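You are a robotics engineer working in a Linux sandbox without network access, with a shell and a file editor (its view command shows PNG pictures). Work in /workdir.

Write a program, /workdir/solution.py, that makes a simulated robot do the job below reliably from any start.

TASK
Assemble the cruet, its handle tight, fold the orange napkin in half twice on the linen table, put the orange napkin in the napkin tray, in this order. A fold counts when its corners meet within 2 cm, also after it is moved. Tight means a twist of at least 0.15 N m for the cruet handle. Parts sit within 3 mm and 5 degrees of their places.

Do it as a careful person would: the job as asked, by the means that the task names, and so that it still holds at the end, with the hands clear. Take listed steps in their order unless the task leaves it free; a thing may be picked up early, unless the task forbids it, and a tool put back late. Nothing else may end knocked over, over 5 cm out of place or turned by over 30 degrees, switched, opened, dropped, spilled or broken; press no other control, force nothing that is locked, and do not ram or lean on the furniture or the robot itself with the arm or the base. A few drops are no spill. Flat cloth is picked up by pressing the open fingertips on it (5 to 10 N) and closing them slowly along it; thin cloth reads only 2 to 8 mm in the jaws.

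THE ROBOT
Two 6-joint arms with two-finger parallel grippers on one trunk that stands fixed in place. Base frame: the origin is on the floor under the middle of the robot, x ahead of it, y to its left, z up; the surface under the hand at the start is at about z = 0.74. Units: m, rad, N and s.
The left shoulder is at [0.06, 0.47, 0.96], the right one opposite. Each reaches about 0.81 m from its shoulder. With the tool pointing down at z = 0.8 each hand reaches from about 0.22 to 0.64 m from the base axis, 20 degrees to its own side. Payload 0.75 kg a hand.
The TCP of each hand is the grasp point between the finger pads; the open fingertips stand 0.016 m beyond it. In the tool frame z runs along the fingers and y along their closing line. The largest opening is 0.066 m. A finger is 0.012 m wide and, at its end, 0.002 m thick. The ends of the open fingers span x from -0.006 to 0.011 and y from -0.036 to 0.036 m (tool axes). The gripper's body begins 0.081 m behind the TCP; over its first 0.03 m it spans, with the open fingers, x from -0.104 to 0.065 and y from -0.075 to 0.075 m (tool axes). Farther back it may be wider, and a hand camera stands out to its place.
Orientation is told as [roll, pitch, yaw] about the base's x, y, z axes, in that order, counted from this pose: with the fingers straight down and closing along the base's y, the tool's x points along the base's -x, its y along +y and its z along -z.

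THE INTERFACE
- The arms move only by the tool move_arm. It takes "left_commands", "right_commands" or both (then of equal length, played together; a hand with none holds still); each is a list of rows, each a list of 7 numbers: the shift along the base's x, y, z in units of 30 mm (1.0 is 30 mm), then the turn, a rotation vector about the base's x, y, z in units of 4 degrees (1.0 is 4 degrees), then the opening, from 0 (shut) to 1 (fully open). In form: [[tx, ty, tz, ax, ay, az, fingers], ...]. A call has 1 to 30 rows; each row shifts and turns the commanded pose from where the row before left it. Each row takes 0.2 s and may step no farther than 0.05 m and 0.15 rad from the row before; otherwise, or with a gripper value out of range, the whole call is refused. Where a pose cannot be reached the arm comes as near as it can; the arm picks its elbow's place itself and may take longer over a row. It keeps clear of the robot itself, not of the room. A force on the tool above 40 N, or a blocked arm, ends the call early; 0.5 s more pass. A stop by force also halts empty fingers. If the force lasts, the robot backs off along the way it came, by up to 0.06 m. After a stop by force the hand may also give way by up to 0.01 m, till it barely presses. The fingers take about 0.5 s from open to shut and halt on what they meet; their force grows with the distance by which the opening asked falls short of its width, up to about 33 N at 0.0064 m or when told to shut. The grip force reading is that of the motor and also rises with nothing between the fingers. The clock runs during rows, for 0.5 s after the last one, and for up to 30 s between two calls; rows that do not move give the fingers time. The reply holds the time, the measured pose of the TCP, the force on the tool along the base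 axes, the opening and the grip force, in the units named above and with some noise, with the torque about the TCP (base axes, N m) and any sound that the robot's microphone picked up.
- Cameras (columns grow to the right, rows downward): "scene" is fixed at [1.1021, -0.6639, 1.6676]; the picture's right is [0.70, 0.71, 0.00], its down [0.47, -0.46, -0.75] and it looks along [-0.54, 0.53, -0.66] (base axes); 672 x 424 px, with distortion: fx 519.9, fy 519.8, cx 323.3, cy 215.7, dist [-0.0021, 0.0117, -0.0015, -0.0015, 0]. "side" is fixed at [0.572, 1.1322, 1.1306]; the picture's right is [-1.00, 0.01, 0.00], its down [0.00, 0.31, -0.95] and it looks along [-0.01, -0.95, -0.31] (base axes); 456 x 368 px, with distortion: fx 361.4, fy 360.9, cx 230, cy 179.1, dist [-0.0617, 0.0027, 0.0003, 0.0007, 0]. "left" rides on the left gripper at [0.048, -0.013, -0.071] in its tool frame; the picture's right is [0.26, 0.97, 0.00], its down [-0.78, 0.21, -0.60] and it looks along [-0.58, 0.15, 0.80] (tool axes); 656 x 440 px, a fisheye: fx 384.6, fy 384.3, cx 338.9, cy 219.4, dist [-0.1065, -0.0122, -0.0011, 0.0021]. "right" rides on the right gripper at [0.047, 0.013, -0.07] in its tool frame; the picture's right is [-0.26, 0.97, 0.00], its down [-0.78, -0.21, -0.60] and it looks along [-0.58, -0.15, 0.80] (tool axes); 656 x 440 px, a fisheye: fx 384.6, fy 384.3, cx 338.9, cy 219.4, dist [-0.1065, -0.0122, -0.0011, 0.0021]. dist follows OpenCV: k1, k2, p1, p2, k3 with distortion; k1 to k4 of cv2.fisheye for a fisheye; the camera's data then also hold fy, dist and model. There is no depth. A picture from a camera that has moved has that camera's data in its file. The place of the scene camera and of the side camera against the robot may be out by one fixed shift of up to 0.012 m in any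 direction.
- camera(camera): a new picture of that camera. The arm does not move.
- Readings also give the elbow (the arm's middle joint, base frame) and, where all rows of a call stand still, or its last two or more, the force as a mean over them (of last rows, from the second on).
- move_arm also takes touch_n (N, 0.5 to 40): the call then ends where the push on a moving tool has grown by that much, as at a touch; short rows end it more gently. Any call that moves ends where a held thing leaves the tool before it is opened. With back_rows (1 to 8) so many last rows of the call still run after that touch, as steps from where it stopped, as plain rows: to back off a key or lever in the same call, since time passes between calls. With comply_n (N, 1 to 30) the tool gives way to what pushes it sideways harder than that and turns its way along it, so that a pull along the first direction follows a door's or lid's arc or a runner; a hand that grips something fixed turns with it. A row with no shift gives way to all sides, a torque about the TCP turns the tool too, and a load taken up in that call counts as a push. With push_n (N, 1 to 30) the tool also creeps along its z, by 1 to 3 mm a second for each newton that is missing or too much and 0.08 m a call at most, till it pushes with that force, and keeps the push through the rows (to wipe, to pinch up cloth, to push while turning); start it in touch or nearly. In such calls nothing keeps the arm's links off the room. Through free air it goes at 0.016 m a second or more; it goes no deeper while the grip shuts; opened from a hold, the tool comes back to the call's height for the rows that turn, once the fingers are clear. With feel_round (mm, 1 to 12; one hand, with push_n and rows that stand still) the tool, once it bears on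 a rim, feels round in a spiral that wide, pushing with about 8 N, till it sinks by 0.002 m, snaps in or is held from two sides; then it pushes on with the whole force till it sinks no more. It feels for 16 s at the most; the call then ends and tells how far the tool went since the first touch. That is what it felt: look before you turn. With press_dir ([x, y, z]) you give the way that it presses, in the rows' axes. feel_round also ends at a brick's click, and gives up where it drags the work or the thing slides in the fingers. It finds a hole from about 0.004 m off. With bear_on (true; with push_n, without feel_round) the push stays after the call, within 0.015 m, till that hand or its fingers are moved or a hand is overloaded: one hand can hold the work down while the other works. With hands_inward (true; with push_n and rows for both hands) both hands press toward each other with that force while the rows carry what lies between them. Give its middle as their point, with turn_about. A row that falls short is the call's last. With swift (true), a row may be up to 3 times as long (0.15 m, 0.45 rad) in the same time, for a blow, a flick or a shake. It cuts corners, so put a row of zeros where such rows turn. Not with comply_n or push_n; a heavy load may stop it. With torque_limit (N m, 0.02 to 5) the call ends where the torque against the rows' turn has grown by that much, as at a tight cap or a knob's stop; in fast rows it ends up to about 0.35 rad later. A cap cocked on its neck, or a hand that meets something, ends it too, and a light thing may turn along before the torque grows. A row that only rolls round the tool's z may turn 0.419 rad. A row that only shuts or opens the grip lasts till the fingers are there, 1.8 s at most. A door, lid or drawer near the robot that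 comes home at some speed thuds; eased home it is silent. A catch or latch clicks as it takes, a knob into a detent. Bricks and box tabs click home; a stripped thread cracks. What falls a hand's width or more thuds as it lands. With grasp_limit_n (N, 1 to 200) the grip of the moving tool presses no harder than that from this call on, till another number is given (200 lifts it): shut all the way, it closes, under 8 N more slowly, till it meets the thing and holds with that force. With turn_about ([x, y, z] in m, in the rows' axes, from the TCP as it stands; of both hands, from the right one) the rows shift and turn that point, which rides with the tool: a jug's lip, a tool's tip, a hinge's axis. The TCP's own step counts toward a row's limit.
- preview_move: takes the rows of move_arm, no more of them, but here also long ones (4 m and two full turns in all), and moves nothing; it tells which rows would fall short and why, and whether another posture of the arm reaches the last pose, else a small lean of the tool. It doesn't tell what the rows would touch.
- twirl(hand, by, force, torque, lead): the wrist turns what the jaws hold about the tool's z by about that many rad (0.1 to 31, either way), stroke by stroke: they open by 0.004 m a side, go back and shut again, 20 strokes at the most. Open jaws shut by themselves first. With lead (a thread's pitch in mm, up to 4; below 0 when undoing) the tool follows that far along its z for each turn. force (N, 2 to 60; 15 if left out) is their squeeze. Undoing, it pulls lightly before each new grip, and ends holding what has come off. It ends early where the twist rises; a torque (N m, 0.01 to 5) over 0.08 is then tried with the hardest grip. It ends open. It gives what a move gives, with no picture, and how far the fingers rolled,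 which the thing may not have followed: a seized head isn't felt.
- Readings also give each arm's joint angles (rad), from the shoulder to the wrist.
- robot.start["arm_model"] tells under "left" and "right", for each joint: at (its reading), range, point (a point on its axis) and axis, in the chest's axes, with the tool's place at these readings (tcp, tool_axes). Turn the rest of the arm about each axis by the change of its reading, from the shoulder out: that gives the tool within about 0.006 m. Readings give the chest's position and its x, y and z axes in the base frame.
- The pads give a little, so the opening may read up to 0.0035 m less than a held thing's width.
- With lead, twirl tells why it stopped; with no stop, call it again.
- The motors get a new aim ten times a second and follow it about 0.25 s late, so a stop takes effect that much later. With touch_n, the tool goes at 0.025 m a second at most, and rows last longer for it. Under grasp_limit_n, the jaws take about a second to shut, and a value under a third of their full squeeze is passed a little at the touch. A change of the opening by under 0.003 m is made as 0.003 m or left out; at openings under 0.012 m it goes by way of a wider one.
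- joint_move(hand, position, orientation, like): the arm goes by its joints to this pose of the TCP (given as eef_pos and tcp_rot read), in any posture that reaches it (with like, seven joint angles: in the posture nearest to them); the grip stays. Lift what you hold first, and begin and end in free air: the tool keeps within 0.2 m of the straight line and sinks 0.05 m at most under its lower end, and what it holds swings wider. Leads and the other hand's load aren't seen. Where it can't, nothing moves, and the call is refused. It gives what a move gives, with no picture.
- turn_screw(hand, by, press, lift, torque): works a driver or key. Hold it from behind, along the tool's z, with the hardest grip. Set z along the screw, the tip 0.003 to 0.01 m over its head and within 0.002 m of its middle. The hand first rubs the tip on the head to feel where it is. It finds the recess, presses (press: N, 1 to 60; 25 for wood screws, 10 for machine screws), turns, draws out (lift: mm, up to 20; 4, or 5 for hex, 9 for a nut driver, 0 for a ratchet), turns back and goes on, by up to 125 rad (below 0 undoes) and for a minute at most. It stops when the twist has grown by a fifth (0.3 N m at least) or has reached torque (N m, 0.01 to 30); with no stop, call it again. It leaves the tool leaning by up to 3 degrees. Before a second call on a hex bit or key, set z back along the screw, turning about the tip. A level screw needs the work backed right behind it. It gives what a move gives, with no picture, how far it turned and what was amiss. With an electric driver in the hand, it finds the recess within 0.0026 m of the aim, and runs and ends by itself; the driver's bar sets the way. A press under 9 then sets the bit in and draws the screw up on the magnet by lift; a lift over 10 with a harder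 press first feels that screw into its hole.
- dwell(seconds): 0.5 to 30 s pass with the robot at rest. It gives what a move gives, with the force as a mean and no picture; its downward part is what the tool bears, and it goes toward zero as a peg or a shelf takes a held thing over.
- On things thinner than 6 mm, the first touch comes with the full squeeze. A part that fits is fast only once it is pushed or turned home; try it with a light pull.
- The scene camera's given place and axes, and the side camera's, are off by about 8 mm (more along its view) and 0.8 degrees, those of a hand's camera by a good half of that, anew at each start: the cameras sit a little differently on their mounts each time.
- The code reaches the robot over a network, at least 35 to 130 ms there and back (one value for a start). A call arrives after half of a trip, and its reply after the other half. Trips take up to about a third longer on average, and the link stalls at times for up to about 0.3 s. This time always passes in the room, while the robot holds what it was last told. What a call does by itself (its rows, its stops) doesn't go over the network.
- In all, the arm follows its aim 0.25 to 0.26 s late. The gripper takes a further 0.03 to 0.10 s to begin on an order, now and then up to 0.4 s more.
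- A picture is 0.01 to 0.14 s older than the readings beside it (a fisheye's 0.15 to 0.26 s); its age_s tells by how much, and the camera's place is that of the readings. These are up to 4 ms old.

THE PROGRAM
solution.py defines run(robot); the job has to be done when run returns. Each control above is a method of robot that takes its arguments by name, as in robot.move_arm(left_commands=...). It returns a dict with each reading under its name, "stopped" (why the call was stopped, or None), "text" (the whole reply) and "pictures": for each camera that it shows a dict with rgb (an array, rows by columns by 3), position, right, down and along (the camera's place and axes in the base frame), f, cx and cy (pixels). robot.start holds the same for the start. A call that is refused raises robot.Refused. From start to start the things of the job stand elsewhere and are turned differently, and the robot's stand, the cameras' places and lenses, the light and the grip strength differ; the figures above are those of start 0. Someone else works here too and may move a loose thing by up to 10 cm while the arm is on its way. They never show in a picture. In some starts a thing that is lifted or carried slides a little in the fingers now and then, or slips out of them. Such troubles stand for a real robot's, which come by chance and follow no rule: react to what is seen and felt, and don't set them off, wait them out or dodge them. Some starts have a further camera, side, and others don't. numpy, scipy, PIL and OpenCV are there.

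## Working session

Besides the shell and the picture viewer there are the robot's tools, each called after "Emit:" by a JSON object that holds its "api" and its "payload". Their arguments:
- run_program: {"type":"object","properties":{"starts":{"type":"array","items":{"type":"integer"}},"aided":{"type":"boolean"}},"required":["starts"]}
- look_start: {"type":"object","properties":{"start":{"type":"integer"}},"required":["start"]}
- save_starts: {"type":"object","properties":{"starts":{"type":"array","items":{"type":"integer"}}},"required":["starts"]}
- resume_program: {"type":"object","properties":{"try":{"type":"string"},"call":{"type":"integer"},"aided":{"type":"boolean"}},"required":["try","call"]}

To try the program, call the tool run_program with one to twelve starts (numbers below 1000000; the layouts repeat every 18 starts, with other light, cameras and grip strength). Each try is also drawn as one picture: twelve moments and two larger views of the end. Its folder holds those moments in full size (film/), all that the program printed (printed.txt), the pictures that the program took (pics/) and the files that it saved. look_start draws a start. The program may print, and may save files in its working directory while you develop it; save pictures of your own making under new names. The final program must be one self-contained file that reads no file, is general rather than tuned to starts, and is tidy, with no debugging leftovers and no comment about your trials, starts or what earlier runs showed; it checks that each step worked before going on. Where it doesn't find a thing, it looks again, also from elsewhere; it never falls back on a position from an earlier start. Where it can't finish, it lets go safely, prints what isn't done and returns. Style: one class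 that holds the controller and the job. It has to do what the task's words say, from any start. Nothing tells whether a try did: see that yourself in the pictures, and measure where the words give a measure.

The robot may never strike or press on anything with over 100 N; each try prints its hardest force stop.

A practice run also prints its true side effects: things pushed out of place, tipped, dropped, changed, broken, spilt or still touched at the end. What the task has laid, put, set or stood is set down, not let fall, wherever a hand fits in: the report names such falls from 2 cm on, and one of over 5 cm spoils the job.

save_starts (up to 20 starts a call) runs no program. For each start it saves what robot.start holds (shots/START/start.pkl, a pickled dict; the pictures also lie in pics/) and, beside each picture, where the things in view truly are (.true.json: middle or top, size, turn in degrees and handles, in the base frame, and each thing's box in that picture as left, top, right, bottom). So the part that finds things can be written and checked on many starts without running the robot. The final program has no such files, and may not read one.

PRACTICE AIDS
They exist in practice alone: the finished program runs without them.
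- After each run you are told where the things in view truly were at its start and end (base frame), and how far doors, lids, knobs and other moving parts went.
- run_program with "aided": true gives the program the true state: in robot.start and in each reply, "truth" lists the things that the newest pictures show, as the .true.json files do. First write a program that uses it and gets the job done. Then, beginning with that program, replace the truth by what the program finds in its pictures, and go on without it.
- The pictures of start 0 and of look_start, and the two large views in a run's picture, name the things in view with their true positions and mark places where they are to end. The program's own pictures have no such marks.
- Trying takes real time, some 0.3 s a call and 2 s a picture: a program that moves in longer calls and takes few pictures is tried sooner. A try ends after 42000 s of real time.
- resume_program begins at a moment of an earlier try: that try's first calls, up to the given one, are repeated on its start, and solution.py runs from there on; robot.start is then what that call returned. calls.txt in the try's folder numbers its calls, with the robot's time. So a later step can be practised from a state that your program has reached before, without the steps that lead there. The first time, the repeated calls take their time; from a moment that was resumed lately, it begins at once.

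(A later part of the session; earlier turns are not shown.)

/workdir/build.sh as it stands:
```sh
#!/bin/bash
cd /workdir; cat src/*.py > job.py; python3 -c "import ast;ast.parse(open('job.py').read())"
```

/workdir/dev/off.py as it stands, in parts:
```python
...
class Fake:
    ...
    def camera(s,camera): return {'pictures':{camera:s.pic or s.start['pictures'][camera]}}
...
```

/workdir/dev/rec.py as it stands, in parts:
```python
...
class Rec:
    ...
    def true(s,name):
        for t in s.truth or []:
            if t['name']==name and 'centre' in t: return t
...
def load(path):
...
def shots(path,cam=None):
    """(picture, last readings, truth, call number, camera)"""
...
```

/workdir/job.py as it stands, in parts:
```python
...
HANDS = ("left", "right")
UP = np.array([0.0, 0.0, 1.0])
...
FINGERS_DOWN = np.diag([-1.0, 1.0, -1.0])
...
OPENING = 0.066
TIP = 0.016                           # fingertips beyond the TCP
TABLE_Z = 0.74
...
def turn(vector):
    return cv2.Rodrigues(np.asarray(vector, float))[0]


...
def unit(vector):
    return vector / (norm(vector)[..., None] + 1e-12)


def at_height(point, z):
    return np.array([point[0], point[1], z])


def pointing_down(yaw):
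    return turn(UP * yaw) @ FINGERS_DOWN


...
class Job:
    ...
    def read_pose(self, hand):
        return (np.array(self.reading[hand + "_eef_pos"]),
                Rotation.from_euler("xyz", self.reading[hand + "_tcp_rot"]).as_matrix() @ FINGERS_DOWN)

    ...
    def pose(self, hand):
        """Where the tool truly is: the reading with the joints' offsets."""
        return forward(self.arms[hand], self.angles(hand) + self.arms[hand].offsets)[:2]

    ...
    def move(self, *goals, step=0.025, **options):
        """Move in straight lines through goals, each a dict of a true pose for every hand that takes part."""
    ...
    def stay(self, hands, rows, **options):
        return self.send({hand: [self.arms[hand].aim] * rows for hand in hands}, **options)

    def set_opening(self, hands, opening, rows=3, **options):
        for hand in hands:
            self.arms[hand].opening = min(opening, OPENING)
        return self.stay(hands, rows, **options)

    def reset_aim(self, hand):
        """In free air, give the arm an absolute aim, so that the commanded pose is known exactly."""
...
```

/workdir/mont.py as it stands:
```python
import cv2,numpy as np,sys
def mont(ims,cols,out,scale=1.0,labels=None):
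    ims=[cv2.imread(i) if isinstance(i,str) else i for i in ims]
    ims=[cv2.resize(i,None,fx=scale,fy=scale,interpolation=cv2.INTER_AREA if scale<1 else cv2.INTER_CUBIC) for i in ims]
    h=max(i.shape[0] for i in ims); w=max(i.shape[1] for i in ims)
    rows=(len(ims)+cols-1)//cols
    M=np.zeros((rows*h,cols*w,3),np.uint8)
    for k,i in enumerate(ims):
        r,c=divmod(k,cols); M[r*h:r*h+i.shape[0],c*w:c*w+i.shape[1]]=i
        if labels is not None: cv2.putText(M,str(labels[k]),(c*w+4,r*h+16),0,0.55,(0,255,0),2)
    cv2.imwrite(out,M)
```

View /workdir/start0/pics/000_scene.png

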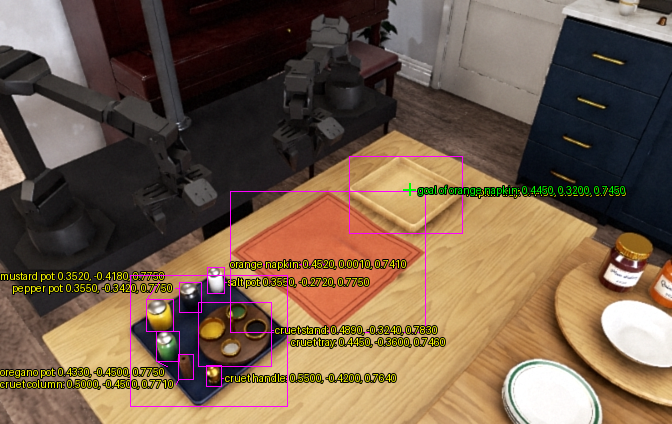

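View /workdir/start0/pics/000_right.png

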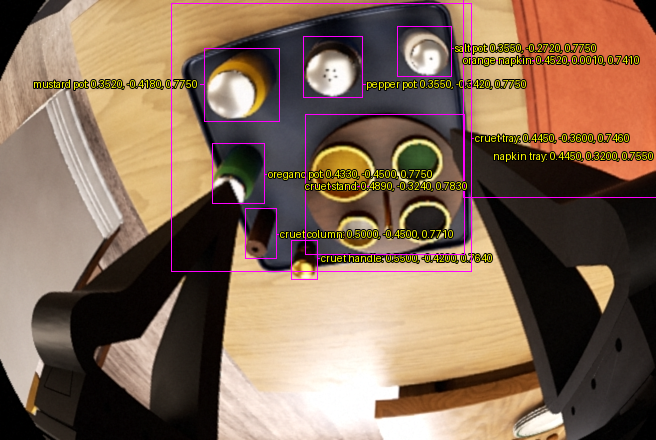

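```bash
cd /workdir && python3 -c "
import json,numpy as np
for i in range(18):
    T=json.load(open(f'shots/{i}/pics/000_scene.true.json'))
    T=T if isinstance(T,list) else T.get('things',T)
    for t in T:
        if t['name']=='orange napkin':
            if i==0: print(t)
            print(i,t['centre'],t.get('yaw'),np.round(np.array(t['own_corners'])[:,:2],3).tolist())
        if i in(0,11) and t['name'] in('napkin tray','linen table','cruet tray'): print(t)
"; ls shots/0/pics runs/004*/ ; head -c 1500 runs/004_start1/out.txt
```

```text
{'name': 'orange napkin', 'centre': [0.452, 0.001, 0.741], 'corners': [[0.278, -0.178, 0.741], [0.629, -0.172, 0.741], [0.625, 0.174, 0.741], [0.273, 0.178, 0.741]], 'top_z': 0.752, 'own_corners': [[0.273, 0.178, 0.741], [0.278, -0.178, 0.741], [0.629, -0.172, 0.741], [0.625, 0.174, 0.741]], 'lies_open': 0.98, 'box': [230, 191, 425, 332]}
0 [0.452, 0.001, 0.741] None [[0.273, 0.178], [0.278, -0.178], [0.629, -0.172], [0.625, 0.174]]
{'name': 'linen table', 'top': [0.545, -0.02, 0.74], 'size': [1.18, 0.68], 'yaw': -90.0}
{'name': 'napkin tray', 'top': [0.445, 0.32, 0.745], 'size': [0.223, 0.223], 'yaw': -90.0}
{'name': 'cruet tray', 'centre': [0.445, -0.36, 0.746], 'size': [0.24, 0.26, 0.012], 'yaw': -90.0, 'tilt': 0, 'foot_top_z': [0.74, 0.752], 'box': [130, 275, 287, 406]}
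{'name': 'napkin tray', 'centre': [0.445, 0.32, 0.755], 'size': [0.235, 0.235, 0.03], 'yaw': -90.0, 'tilt': 0, 'foot_top_z': [0.74, 0.77], 'box': [349, 156, 462, 233]}
1 [0.421, -0.033, 0.741] None [[0.259, 0.16], [0.232, -0.195], [0.582, -0.221], [0.609, 0.124]]
2 [0.46, -0.042, 0.741] None [[0.285, 0.139], [0.283, -0.217], [0.634, -0.219], [0.637, 0.128]]
3 [0.42, -0.032, 0.741] None [[0.253, 0.156], [0.235, -0.199], [0.586, -0.215], [0.603, 0.131]]
4 [0.414, -0.021, 0.741] None [[0.21, 0.126], [0.27, -0.225], [0.616, -0.164], [0.558, 0.178]]
5 [0.481, -0.031, 0.741] None [[0.296, 0.14], [0.313, -0.215], [0.664, -0.198], [0.648, 0.149]]
6 [0.513, -0.011, 0.741] None [[0.324, 0.155], [0.35, -0.2], [0.7, -0.173], [0.675, 0.173]]
7 [0.495, 0.005, 0.741] None [[0.323, 0.189], [0.314, -0.167], [0.665, -0.175], [0.675, 0.172]]
8 [0.472, -0.046, 0.741] None [[0.296, 0.134], [0.296, -0.222], [0.647, -0.221], [0.647, 0.125]]
9 [0.502, -0.036, 0.741] None [[0.314, 0.132], [0.338, -0.223], [0.688, -0.2], [0.666, 0.146]]
10 [0.39, -0.033, 0.741] None [[0.222, 0.154], [0.206, -0.201], [0.557, -0.216], [0.573, 0.13]]
11 [0.471, -0.011, 0.741] None [[0.311, 0.183], [0.28, -0.171], [0.63, -0.201], [0.661, 0.145]]
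{'name': 'linen table', 'top': [0.595, -0.02, 0.74], 'size': [1.18, 0.68], 'yaw': -90.0}
{'name': 'napkin tray', 'top': [0.495, 0.32, 0.745], 'size': [0.223, 0.223], 'yaw': -90.0}
{'name': 'cruet tray', 'centre': [0.495, -0.36, 0.746], 'size': [0.24, 0.26, 0.012], 'yaw': -90.0, 'tilt': 0, 'foot_top_z': [0.74, 0.752], 'box': [190, 104, 280, 167]}
{'name': 'napkin tray', 'centre': [0.495, 0.32, 0.755], 'size': [0.235, 0.235, 0.03], 'yaw': -90.0, 'tilt': 0, 'foot_top_z': [0.74, 0.77], 'box': [321, 192, 419, 276]}
12 [0.491, -0.001, 0.741] None [[0.323, 0.186], [0.307, -0.169], [0.658, -0.184], [0.674, 0.162]]
13 [0.399, -0.019, 0.741] None [[0.197, 0.131], [0.252, -0.22], [0.599, -0.165], [0.546, 0.177]]
14 [0.408, -0.038, 0.741] None [[0.241, 0.151], [0.223, -0.205], [0.573, -0.222], [0.592, 0.124]]
15 [0.427, -0.006, 0.741] None [[0.242, 0.166], [0.259, -0.19], [0.61, -0.173], [0.594, 0.173]]
16 [0.471, -0.002, 0.741] None [[0.286, 0.169], [0.304, -0.187], [0.654, -0.169], [0.638, 0.178]]
17 [0.454, -0.043, 0.741] None [[0.283, 0.142], [0.272, -0.214], [0.623, -0.224], [0.635, 0.123]]
runs/004_start1/:
calls.txt
film
film.png
log.pkl
out.txt
pics
printed.txt
solution.py

runs/004_start2/:
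calls.txt
film
film.png
log.pkl
out.txt
pics
printed.txt
solution.py

shots/0/pics:
000_left.json
000_left.png
000_left.true.json
000_right.json
000_right.png
000_right.true.json
000_scene.json
000_scene.png
000_scene.true.json
000_side.json
000_side.png
000_side.true.json
a 194.3 None [0.4006, -0.2954, 0.9227] [-0.009, 0.001, 0.0] [10.1, 4.7, -1.7] None []
{'stopped': None, 'text': 'every row is in reach', 'every row is in reach': '', 'pictures': {}}
{'stopped': None, 'text': 'right hand would fall short: row 1 (row 1: the arm is stretched; short by 0.086 m and 0.0 rad; no clear posture reaches the last pose from here)', 'right hand would fall short': 'row 1 (row 1: the arm is stretched; short by 0.086 m and 0.0 rad; no clear posture reaches the last pose from here)', 'pictures': {}}
('jm', [0.4, -0.3, 0.93]) 195.4 None [0.3984, -0.299, 0.9223] [-0.01, 0.017, 0.0] [4.6, 2.8, 0.1] None []
('jm', [0.4, -0.3, 0.92]) 196.3 None [0.3986, -0.299, 0.9179] [-0.007, 0.009, 0.0] [1.0, 2.1, 4.1] None []
('jm', [0.45, -0.55, 0.9]) 197.9 None [0.4437, -0.5477, 0.8931] [0.003, 0.025, -0.006] [-8.8, 1.9, 0.5] None []
('jm', [0.45, -0.55, 0.8]) 199.0 None [0.4488, -0.5484, 0.7985] [0.002, 0.01, -0.003] [1.7, -0.1, 3.7] None []
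('jm', [0.452, -0.55, 0.8]) 199.8 None [0.448, -0.5483, 0.7963] [0.002, 0.014, -0.004] [-3.3, 1.6, 2.5] None []
down 201.1 None [0.4506, -0.5485, 0.7759] [0.002, 0.005, -0.002] [1.2, -0.2, 3.2] None []
('touch', 2) 203.4 stopped in row 9 (right hand): the force on the tool changed by as much as was asked; the commanded pose now lies on the row's line, as far along as the tool got [0.4502, -0.5483, 0.7564] [0.004, 0.005, -0.004] [-3.7, 1.0, 0.7] None ["stopped in row 9 (right hand): the force on the tool changed by as much as was asked; 
```

View /workdir/start0/pics/000_left.png

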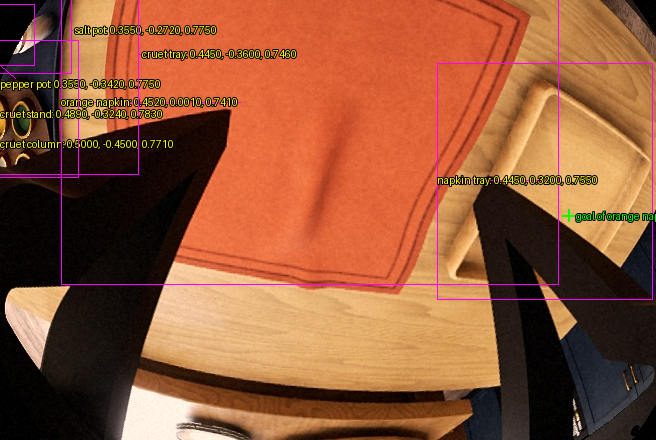

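```bash
cd /workdir && cat > dev/exp.py <<'EOF'
"""dev helpers for experiments"""
import sys; sys.path[:0]=['/workdir/dev','/workdir']
from rec import Rec
from job import *
np.set_printoptions(precision=3,suppress=True,linewidth=200)
def leaning(hand,p,closing,lean):
    """closing: yaw of closing line (0 = along y); lean about the closing line, + = fingers point along +x of that yaw"""
    return turn(UP*closing)@turn([0,-lean,0])@FINGERS_DOWN
class Exp(Job):
    def __init__(s,robot):
        sys.stdout=open('out.txt','w',buffering=1); super().__init__(Rec(robot))
    def sh(s,l,hands=HANDS):
        r=s.reading
        print(f'[{s.robot.n}]',l,'t',r['t'],r['stopped'] or '',*[f"{h[0].upper()} {s.pose(h)[0]} F{r[h+'_wrist_force']} w{r[h+'_grip_width']} g{r[h+'_grasp_force']}" for h in hands],
              [x for x in r['text'].split('\n') if not x.startswith(('left_','right_','chest','t:','left joints allow','right joints allow','stopped'))])
    def pics(s,*cams):
        for c in cams: s.robot.camera(camera=c)
    def nap(s,l=''):
        s.robot.camera(camera='scene'); t=s.robot.true('orange napkin')
        print('   napkin',l,{k:v for k,v in t.items() if k not in('name','box','corners')})
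        return np.array(t['own_corners'])
EOF
cat > solution.py <<'EOF'
import sys; sys.path[:0]=['/workdir/dev']
from exp import *
def run(robot):
    j=Exp(robot)
    for h in HANDS: j.reset_aim(h)
    C=j.nap()
    u=unit(C[3]+C[2]-C[0]-C[1]); v=np.cross(UP,u); yaw=np.arctan2(u[1],u[0])
    # left closes along the edge, right across it
    R=dict(left=pointing_down(yaw),right=pointing_down(yaw+np.pi/2))
    P=dict(left=C[0]+u*.012-v*.025,right=C[1]+u*.018+v*.012)
    def at(P,z,d=0): return {h:(at_height(P[h]+d,TABLE_Z+TIP+z),R[h]) for h in HANDS}
    for h in HANDS: j.arms[h].opening=.04
    j.move(at(P,.16),at(P,.03)); j.sh('above'); j.pics('left','right')
    j.move(at(P,.004),step=.006); j.sh('near')
    j.stay(HANDS,8,push_n=7); j.sh('push'); j.pics('left','right')
    rows=[[0]*6+[w/OPENING] for w in np.linspace(.04,0,12)]+[[0]*7]*2
    j.reading=j.robot.move_arm(left_commands=rows,right_commands=rows,push_n=7)
    for h in HANDS: j.arms[h].opening=0; j.arms[h].aim=j.read_pose(h)
    j.sh('shut'); j.pics('left','right'); j.nap()
    j.move(at(P,.04),step=.01); j.sh('lift'); j.pics('left','right','side'); j.nap()
    j.move(at(P,.06,-u*.07),step=.015); j.sh('drag'); C=j.nap()
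    Q=dict(left=C[3]-u*.012-v*.025,right=C[2]-u*.018+v*.012); P={h:P[h]-u*.07 for h in HANDS}
    for t,z in((.3,.13),(.55,.15),(.8,.09),(1,.02)):
        j.move(at({h:P[h]+(Q[h]-P[h])*t for h in HANDS},z),step=.015); j.sh(t); j.pics('side'); j.nap()
    j.pics('left','right')
    j.set_opening(HANDS,.04); j.sh('open'); j.pics('left','right'); j.nap()
    j.move(at(Q,.15)); j.pics('left','right','side'); j.nap()
EOF
cat > tmp/mm.py <<'EOF'
import sys,glob,cv2,os; sys.path[:0]=['/workdir','/workdir/dev']
from mont import mont; from rec import *
# usage: mm.py rundir cams cols scale [from to]
d=glob.glob('/workdir/runs/'+sys.argv[1]+'*')[0]; cams=sys.argv[2].split(','); lo,hi=(int(sys.argv[5]),int(sys.argv[6])) if len(sys.argv)>5 else (1,9999)
S=[s for s in shots(d) if s['cam'] in cams and lo<=s['n']<=hi]
ims=[cv2.resize(s['pic']['rgb'][...,::-1].copy(),(656,440)) for s in S]
mont(ims,int(sys.argv[3]),'/workdir/tmp/m.png',float(sys.argv[4]),[f"{s['n']} {s['cam']}" for s in S]); print(len(S))
EOF
./build.sh
```

```text
(no output)
```

Emit:
{"api": "run_program", "payload": {"starts": [0], "aided": true}}

```text
start 0: the program ran to its end; ended at 39 s after 44 calls; force stops 0; side effects: none; picture: runs/005_start0/film.png
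truly, at the start (base frame, m): salt pot middle [0.355, -0.272, 0.775], turned -90.0 degrees; pepper pot middle [0.355, -0.342, 0.775], turned -90.0 degrees; oregano pot middle [0.433, -0.45, 0.775], turned -90.0 degrees; mustard pot middle [0.352, -0.418, 0.775], turned -90.0 degrees; cruet column middle [0.5, -0.45, 0.771], turned -90.0 degrees; cruet handle middle [0.55, -0.42, 0.764], turned -90.0 degrees; orange napkin middle [0.452, 0.001, 0.741], its own corners [[0.273, 0.178, 0.741], [0.278, -0.178, 0.741], [0.629, -0.172, 0.741], [0.625, 0.174, 0.741]], 98% lying open; linen table top [0.545, -0.02, 0.74], turned -90.0 degrees; napkin tray top [0.445, 0.32, 0.745], turned -90.0 degrees; cruet tray middle [0.445, -0.36, 0.746], turned -90.0 degrees; cruet stand middle [0.489, -0.324, 0.783], turned -90.0 degrees; napkin tray middle [0.445, 0.32, 0.755], turned -90.0 degrees
truly, at the end (base frame, m): salt pot middle [0.355, -0.272, 0.775], turned -90.0 degrees; pepper pot middle [0.355, -0.342, 0.775], turned -90.0 degrees; oregano pot middle [0.433, -0.45, 0.775], turned -90.0 degrees; mustard pot middle [0.352, -0.418, 0.775], turned -90.0 degrees; cruet column middle [0.5, -0.45, 0.771], turned -90.0 degrees; cruet handle middle [0.55, -0.42, 0.764], turned -90.0 degrees; orange napkin middle [0.463, -0.002, 0.741], its own corners [[0.535, 0.17, 0.755], [0.562, -0.167, 0.756], [0.556, -0.175, 0.741], [0.536, 0.177, 0.741]], 50% lying open; linen table top [0.545, -0.02, 0.74], turned -90.0 degrees; napkin tray top [0.445, 0.32, 0.745], turned -90.0 degrees; cruet stand middle [0.489, -0.324, 0.783], turned -90.0 degrees; napkin tray middle [0.445, 0.32, 0.755], turned -90.0 degrees; cruet tray middle [0.445, -0.36, 0.746], turned -90.0 degrees
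```

```bash
cd /workdir && cat runs/005_start0/out.txt | cut -c1-420; python3 tmp/mm.py 005 left,right 3 0.75
```

```text
   napkin  {'centre': [0.452, 0.001, 0.741], 'top_z': 0.752, 'own_corners': [[0.273, 0.178, 0.741], [0.278, -0.178, 0.741], [0.629, -0.172, 0.741], [0.625, 0.174, 0.741]], 'lies_open': 0.98}
[4] above t 6.9  L [0.285 0.154 0.786] F[0.2, -0.6, 3.2] w0.04 g0.1 R [ 0.295 -0.165  0.787] F[1.2, 0.8, 4.1] w0.04 g0.1 []
[7] near t 9.0  L [0.283 0.156 0.759] F[-3.7, 5.0, 3.2] w0.04 g0.1 R [ 0.295 -0.166  0.76 ] F[0.6, 3.1, 3.6] w0.04 g0.0 []
[8] push t 11.2  L [0.285 0.154 0.758] F[-3.6, 6.2, 9.5] w0.0398 g0.1 R [ 0.295 -0.165  0.759] F[-1.7, -0.2, 10.5] w0.0402 g0.3 []
[11] shut t 19.9  L [0.286 0.15  0.757] F[-0.6, 0.6, 11.3] w0.0018 g12.7 R [ 0.295 -0.166  0.759] F[-4.0, -2.6, 11.0] w0.004 g4.8 []
   napkin  {'centre': [0.445, -0.001, 0.741], 'top_z': 0.753, 'own_corners': [[0.274, 0.154, 0.74], [0.297, -0.174, 0.74], [0.616, -0.182, 0.741], [0.623, 0.171, 0.741]], 'lies_open': 0.94}
[15] lift t 21.8  L [0.287 0.152 0.796] F[-1.0, -1.1, -6.6] w0.0018 g12.7 R [ 0.297 -0.166  0.796] F[-2.1, -0.2, -6.3] w0.0014 g33.4 []
   napkin  {'centre': [0.442, 0.001, 0.746], 'top_z': 0.792, 'own_corners': [[0.276, 0.157, 0.773], [0.3, -0.174, 0.778], [0.614, -0.179, 0.741], [0.619, 0.174, 0.741]], 'lies_open': 0.93}
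[20] drag t 24.1  L [0.216 0.155 0.816] F[4.5, -6.5, -5.6] w0.0018 g13.3 R [ 0.228 -0.168  0.816] F[5.6, 8.3, -5.6] w0.0014 g33.0 []
   napkin  {'centre': [0.368, 0.001, 0.751], 'top_z': 0.811, 'own_corners': [[0.208, 0.16, 0.792], [0.232, -0.175, 0.797], [0.541, -0.175, 0.741], [0.539, 0.177, 0.741]], 'lies_open': 0.9}
[22] 0.3 t 26.7  L [0.309 0.155 0.885] F[-5.8, 6.9, 0.2] w0.0018 g13.1 R [ 0.315 -0.165  0.885] F[-6.9, -7.0, 0.1] w0.0014 g33.1 []
   napkin  {'centre': [0.39, 0.0, 0.77], 'top_z': 0.88, 'own_corners': [[0.3, 0.159, 0.862], [0.318, -0.173, 0.867], [0.544, -0.176, 0.741], [0.536, 0.177, 0.741]], 'lies_open': 0.65}
[25] 0.55 t 28.9  L [0.387 0.155 0.905] F[-8.3, 7.0, 0.0] w0.0018 g13.2 R [ 0.391 -0.165  0.906] F[-8.8, -6.7, -0.8] w0.0014 g33.3 []
   napkin  {'centre': [0.423, -0.001, 0.779], 'top_z': 0.901, 'own_corners': [[0.377, 0.159, 0.882], [0.393, -0.173, 0.887], [0.546, -0.176, 0.741], [0.536, 0.177, 0.741]], 'lies_open': 0.5}
[28] 0.8 t 31.4  L [0.465 0.156 0.845] F[-9.9, 8.3, 0.1] w0.0018 g13.1 R [ 0.462 -0.164  0.845] F[-9.6, -6.3, 1.6] w0.0014 g33.0 []
   napkin  {'centre': [0.446, -0.001, 0.756], 'top_z': 0.841, 'own_corners': [[0.454, 0.16, 0.823], [0.464, -0.172, 0.827], [0.546, -0.176, 0.741], [0.536, 0.177, 0.741]], 'lies_open': 0.5}
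[31] 1 t 33.9  L [0.528 0.153 0.776] F[-14.7, 9.1, 2.4] w0.0018 g12.9 R [ 0.523 -0.163  0.775] F[-16.3, -9.0, 2.5] w0.0014 g33.2 []
   napkin  {'centre': [0.463, -0.002, 0.743], 'top_z': 0.77, 'own_corners': [[0.514, 0.156, 0.758], [0.525, -0.17, 0.757], [0.556, -0.175, 0.741], [0.536, 0.176, 0.741]], 'lies_open': 0.48}
[36] open t 35.8  L [0.528 0.153 0.776] F[-5.5, 3.2, 1.6] w0.0397 g0.1 R [ 0.524 -0.163  0.775] F[-15.1, -8.9, 2.2] w0.0403 g0.2 []
   napkin  {'centre': [0.463, -0.002, 0.742], 'top_z': 0.77, 'own_corners': [[0.535, 0.17, 0.755], [0.548, -0.15, 0.77], [0.556, -0.175, 0.741], [0.536, 0.177, 0.741]], 'lies_open': 0.5}
   napkin  {'centre': [0.463, -0.002, 0.741], 'top_z': 0.756, 'own_corners': [[0.535, 0.17, 0.755], [0.562, -0.167, 0.756], [0.556, -0.175, 0.741], [0.536, 0.177, 0.741]], 'lies_open': 0.5}
14
```

View /workdir/tmp/m.png

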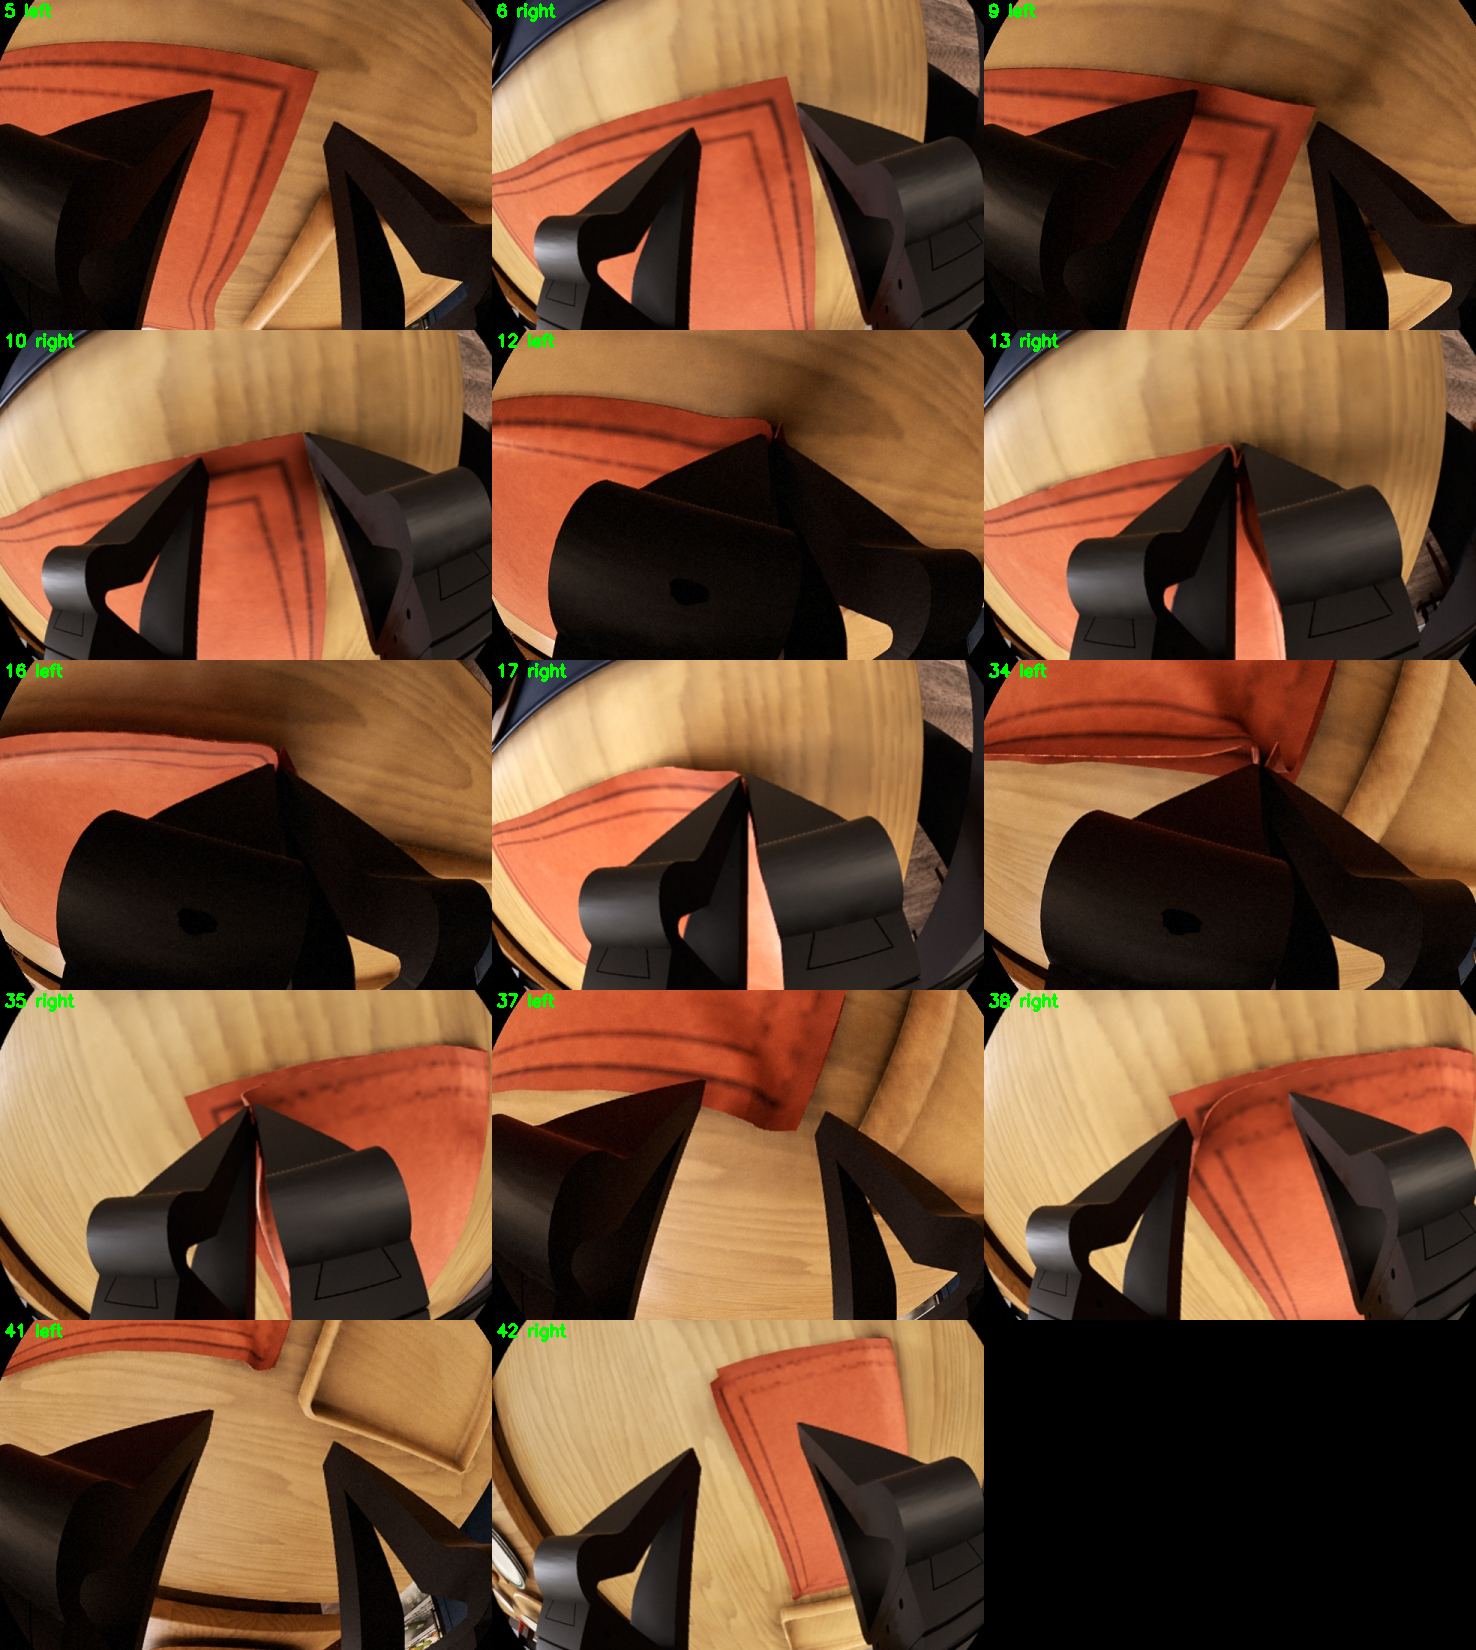

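```bash
cd /workdir && cat > tmp/crop.py <<'EOF'
import sys,glob,cv2,os; sys.path[:0]=['/workdir','/workdir/dev']
from off import *
# usage: crop.py rundir cams cols size from to [cx cy cz half]
a=sys.argv; d=glob.glob('/workdir/runs/'+a[1]+'*')[0]; cams=a[2].split(','); lo,hi=int(a[5]),int(a[6]); W=int(a[4])
c=np.array([float(x) for x in a[7:10]]) if len(a)>7 else np.array([.43,0,.79]); half=float(a[10]) if len(a)>10 else .26
S=[s for s in shots(d) if s['cam'] in cams and lo<=s['n']<=hi]; ims=[]
for s in S:
    p=s['pic']; A=np.array([p['right'],p['down'],p['along']]); q=A@(c-p['position']); u=q[:2]/q[2]*p['f']+[p['cx'],p['cy']]; k=W/2/(half/q[2]*p['f'])
    ims.append(cv2.warpAffine(p['rgb'][...,::-1].copy(),np.array([[k,0,W/2-k*u[0]],[0,k,W*.33-k*u[1]]]),(W,int(W*.66)),flags=cv2.INTER_CUBIC))
mont(ims,int(a[3]),'/workdir/tmp/m.png',1,[f"{s['n']} {s['cam']}" for s in S]); print(len(S))
EOF
python3 tmp/crop.py 005 side,scene 4 400 18 99
```

```text
14
```

View /workdir/tmp/m.png

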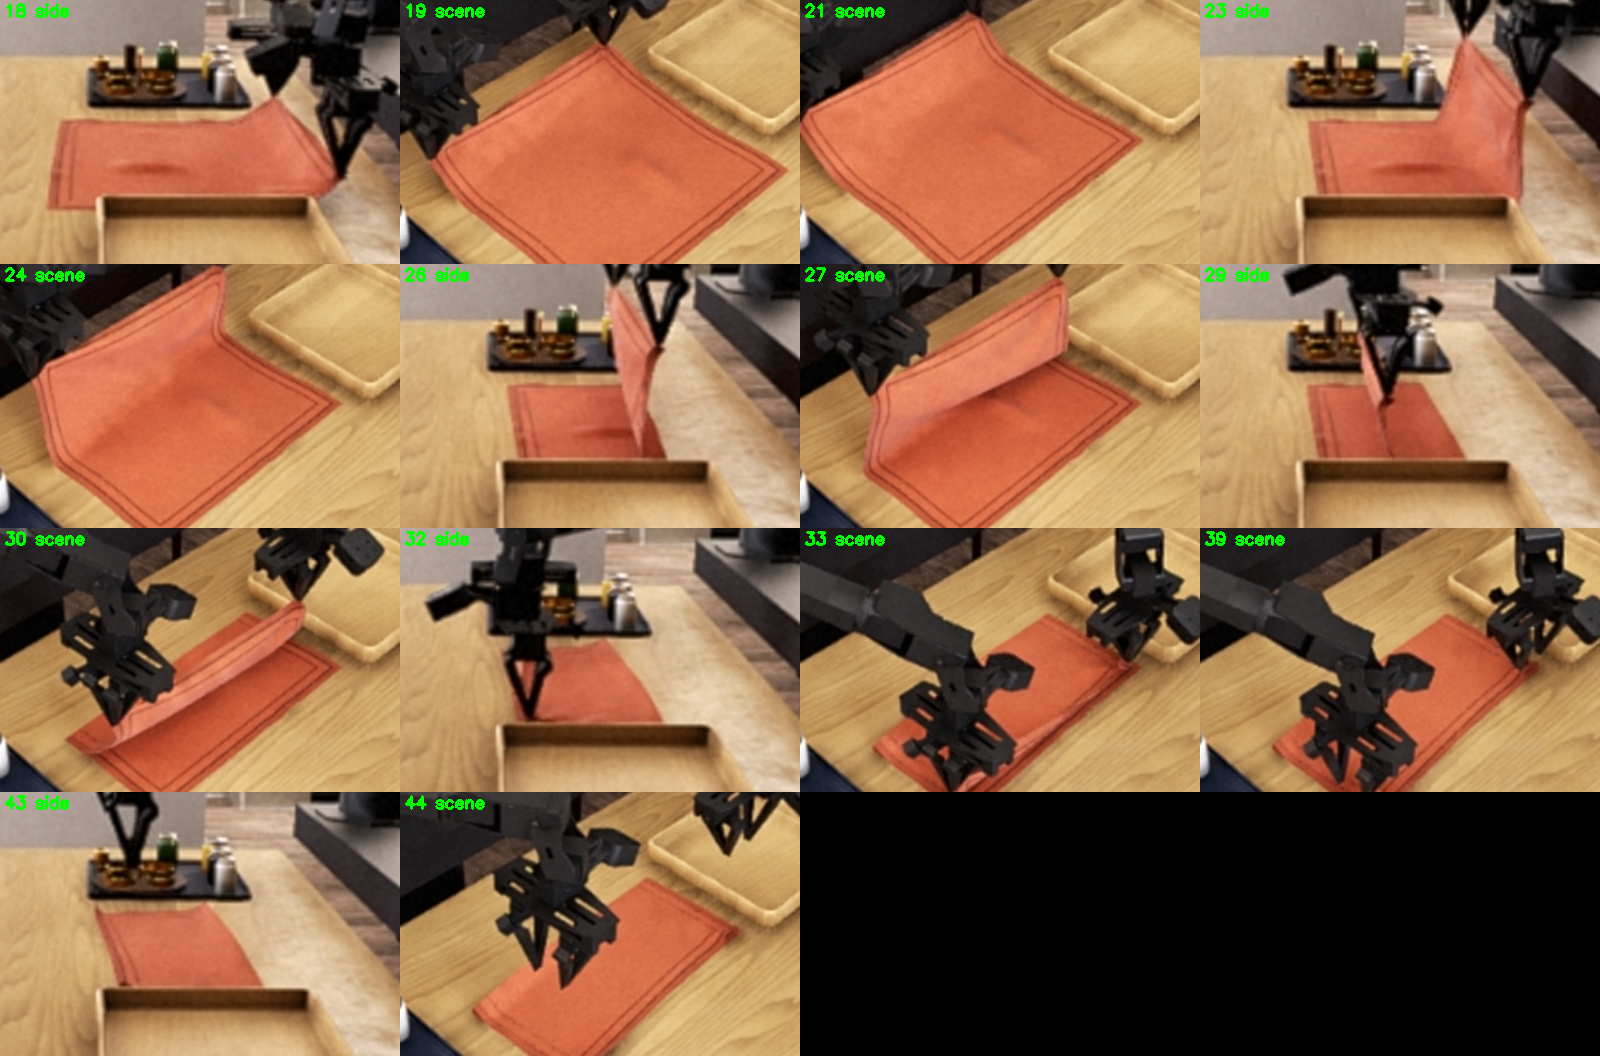

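```bash
cd /workdir && cat >> dev/exp.py <<'EOF'
    def pinch0(j,goals,w=.04,n=7):
        H=list(goals)
        def at(z): return {h:(at_height(p,TABLE_Z+z)-R[:,2]*TIP,R) for h,(p,R) in goals.items()}
        for h in H: j.arms[h].opening=w
        j.move(at(.12),at(.04)); j.move(at(.006),step=.008)
        j.stay(H,8,push_n=n); j.sh('push',H); j.pics(*H)
        rows=[[0]*6+[x/OPENING] for x in np.linspace(w,0,8)]+[[0]*7]*2
        j.reading=j.robot.move_arm(push_n=n,**{h+'_commands':rows for h in H})
        for h in H: j.arms[h].opening=0; j.arms[h].aim=j.read_pose(h)
        j.sh('shut',H); j.pics(*H)
    def tips(j,goals,step=.015):
        j.move({h:(np.array(p)+UP*TABLE_Z-R[:,2]*TIP,R) for h,(p,R) in goals.items()},step=step)
EOF
cat > solution.py <<'EOF'
import sys; sys.path[:0]=['/workdir/dev']
from exp import *
import pickle
def run(robot):
    s0=pickle.load(open('/workdir/shots/0/start.pkl','rb')); now=robot.start; print(now.keys()); robot.start=s0
    j=Exp(robot); j.reading=j.robot.dwell(seconds=.5)
    for h in HANDS: j.reset_aim(h)
    j.move({'right':(np.array([.3,-.3,.98]),pointing_down(0))})
    C=j.nap(); R=pointing_down(0)
    j.pinch0({'left':(np.array([.452,.175-.018,0]),R)}); j.nap()
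    for y,z in((.16,.05),(.2,.1),(.29,.11)):
        j.tips({'left':([.452,y,z],R)}); j.sh(y,['left']); j.pics('left','side'); C=j.nap()
    e=(C[1,1]+C[2,1])/2+.03
    for t,z in((.3,.14),(.55,.15),(.8,.09),(1,.02)):
        j.tips({'left':([.452,.29+(e-.29)*t,z],turn([-.3*t,0,0])@R)}); j.sh(t,['left']); j.pics('left','side'); j.nap()
    j.set_opening(['left'],.04); j.sh('open'); j.pics('left'); j.nap()
    j.tips({'left':([.452,e,.15],turn([-.3,0,0])@R)}); j.pics('left','side'); j.nap()
    j.tips({'left':([.42,.2,.2],R)}); j.pics('left','side'); j.nap()
EOF
```

```text
(no output)
```

Emit:
{"api": "resume_program", "payload": {"try": "005_start0", "call": 44, "aided": true}}

```text
start 0: the program ran to its end; ended at 83 s after 51 calls; force stops 0; side effects: none; picture: runs/006_start0/film.png
truly, at the start (base frame, m): salt pot middle [0.355, -0.272, 0.775], turned -90.0 degrees; pepper pot middle [0.355, -0.342, 0.775], turned -90.0 degrees; oregano pot middle [0.433, -0.45, 0.775], turned -90.0 degrees; mustard pot middle [0.352, -0.418, 0.775], turned -90.0 degrees; cruet column middle [0.5, -0.45, 0.771], turned -90.0 degrees; cruet handle middle [0.55, -0.42, 0.764], turned -90.0 degrees; orange napkin middle [0.452, 0.001, 0.741], its own corners [[0.273, 0.178, 0.741], [0.278, -0.178, 0.741], [0.629, -0.172, 0.741], [0.625, 0.174, 0.741]], 98% lying open; linen table top [0.545, -0.02, 0.74], turned -90.0 degrees; napkin tray top [0.445, 0.32, 0.745], turned -90.0 degrees; cruet tray middle [0.445, -0.36, 0.746], turned -90.0 degrees; cruet stand middle [0.489, -0.324, 0.783], turned -90.0 degrees; napkin tray middle [0.445, 0.32, 0.755], turned -90.0 degrees
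truly, at the end (base frame, m): salt pot middle [0.355, -0.272, 0.775], turned -90.0 degrees; pepper pot middle [0.355, -0.342, 0.775], turned -90.0 degrees; oregano pot middle [0.433, -0.45, 0.775], turned -90.0 degrees; mustard pot middle [0.352, -0.418, 0.775], turned -90.0 degrees; cruet column middle [0.5, -0.45, 0.771], turned -90.0 degrees; cruet handle middle [0.55, -0.42, 0.764], turned -90.0 degrees; orange napkin middle [0.463, 0.006, 0.741], its own corners [[0.537, 0.183, 0.753], [0.558, -0.16, 0.756], [0.553, -0.17, 0.741], [0.538, 0.184, 0.741]], 50% lying open; linen table top [0.545, -0.02, 0.74], turned -90.0 degrees; napkin tray top [0.445, 0.32, 0.745], turned -90.0 degrees; napkin tray middle [0.445, 0.32, 0.755], turned -90.0 degrees; cruet tray middle [0.445, -0.36, 0.746], turned -90.0 degrees; cruet stand middle [0.489, -0.324, 0.783], turned -90.0 degrees
dict_keys(['stopped', 'text', 't', 'left_eef_pos', 'left_tcp_rot', 'left_wrist_force', 'left_wrist_torque', 'left_grip_width', 'left_grasp_force', 'left_joint angles', 'left_elbow', 'right_eef_pos', 'right_tcp_rot', 'right_wrist_force', 'right_wrist_torque', 'right_grip_width', 'right_grasp_force', 'right_joint angles', 'right_elbow', 'chest position', 'chest axes', 'taken', 'truth', 'pictures', 'arm_model'])
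```

```bash
cd /workdir && head -12 runs/006_start0/out.txt | cut -c1-300; python3 tmp/mm.py 006 left 2 1 1 22; head -50 runs/006_start0/calls.txt | tail -12
```

```text
   napkin  {'centre': [0.463, -0.002, 0.741], 'top_z': 0.756, 'own_corners': [[0.535, 0.17, 0.755], [0.562, -0.167, 0.756], [0.556, -0.175, 0.741], [0.536, 0.177, 0.741]], 'lies_open': 0.5}
[8] push t 51.8  L [0.452 0.157 0.758] F[-6.3, 5.2, 11.1] w0.0394 g0.0 []
[10] shut t 55.0  L [0.451 0.153 0.758] F[-2.7, 1.2, 10.1] w0.0 g25.9 []
   napkin  {'centre': [0.464, 0.006, 0.741], 'top_z': 0.756, 'own_corners': [[0.537, 0.183, 0.753], [0.558, -0.16, 0.756], [0.553, -0.17, 0.741], [0.538, 0.184, 0.741]], 'lies_open': 0.5}
[13] 0.16 t 56.9  L [0.452 0.161 0.807] F[0.8, -0.8, -5.5] w0.0 g25.6 []
   napkin  {'centre': [0.463, 0.006, 0.741], 'top_z': 0.756, 'own_corners': [[0.537, 0.183, 0.753], [0.558, -0.16, 0.756], [0.553, -0.17, 0.741], [0.538, 0.184, 0.741]], 'lies_open': 0.5}
[17] 0.2 t 59.0  L [0.451 0.204 0.854] F[10.4, -7.2, -2.6] w0.0 g26.2 []
   napkin  {'centre': [0.463, 0.006, 0.741], 'top_z': 0.756, 'own_corners': [[0.537, 0.183, 0.753], [0.558, -0.16, 0.756], [0.553, -0.17, 0.741], [0.538, 0.184, 0.741]], 'lies_open': 0.5}
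[21] 0.29 t 61.4  L [0.451 0.291 0.863] F[6.8, -4.3, -3.7] w0.0 g25.6 []
   napkin  {'centre': [0.463, 0.006, 0.741], 'top_z': 0.756, 'own_corners': [[0.537, 0.183, 0.753], [0.558, -0.16, 0.756], [0.553, -0.17, 0.741], [0.538, 0.184, 0.741]], 'lies_open': 0.5}
[25] 0.3 t 64.4  L [0.452 0.164 0.895] F[-9.6, 7.6, 0.2] w0.0 g26.0 []
   napkin  {'centre': [0.463, 0.006, 0.741], 'top_z': 0.756, 'own_corners': [[0.537, 0.183, 0.753], [0.558, -0.16, 0.756], [0.553, -0.17, 0.741], [0.538, 0.184, 0.741]], 'lies_open': 0.5}
5
39 36.1 s camera
40 38.1 s move_arm
41 38.2 s camera
42 38.4 s camera
43 38.5 s camera
44 38.6 s camera
45 39.8 s dwell
46 40.6 s joint_move
47 41.5 s joint_move
48 45.3 s move_arm
49 45.4 s camera
50 47.8 s move_arm
```

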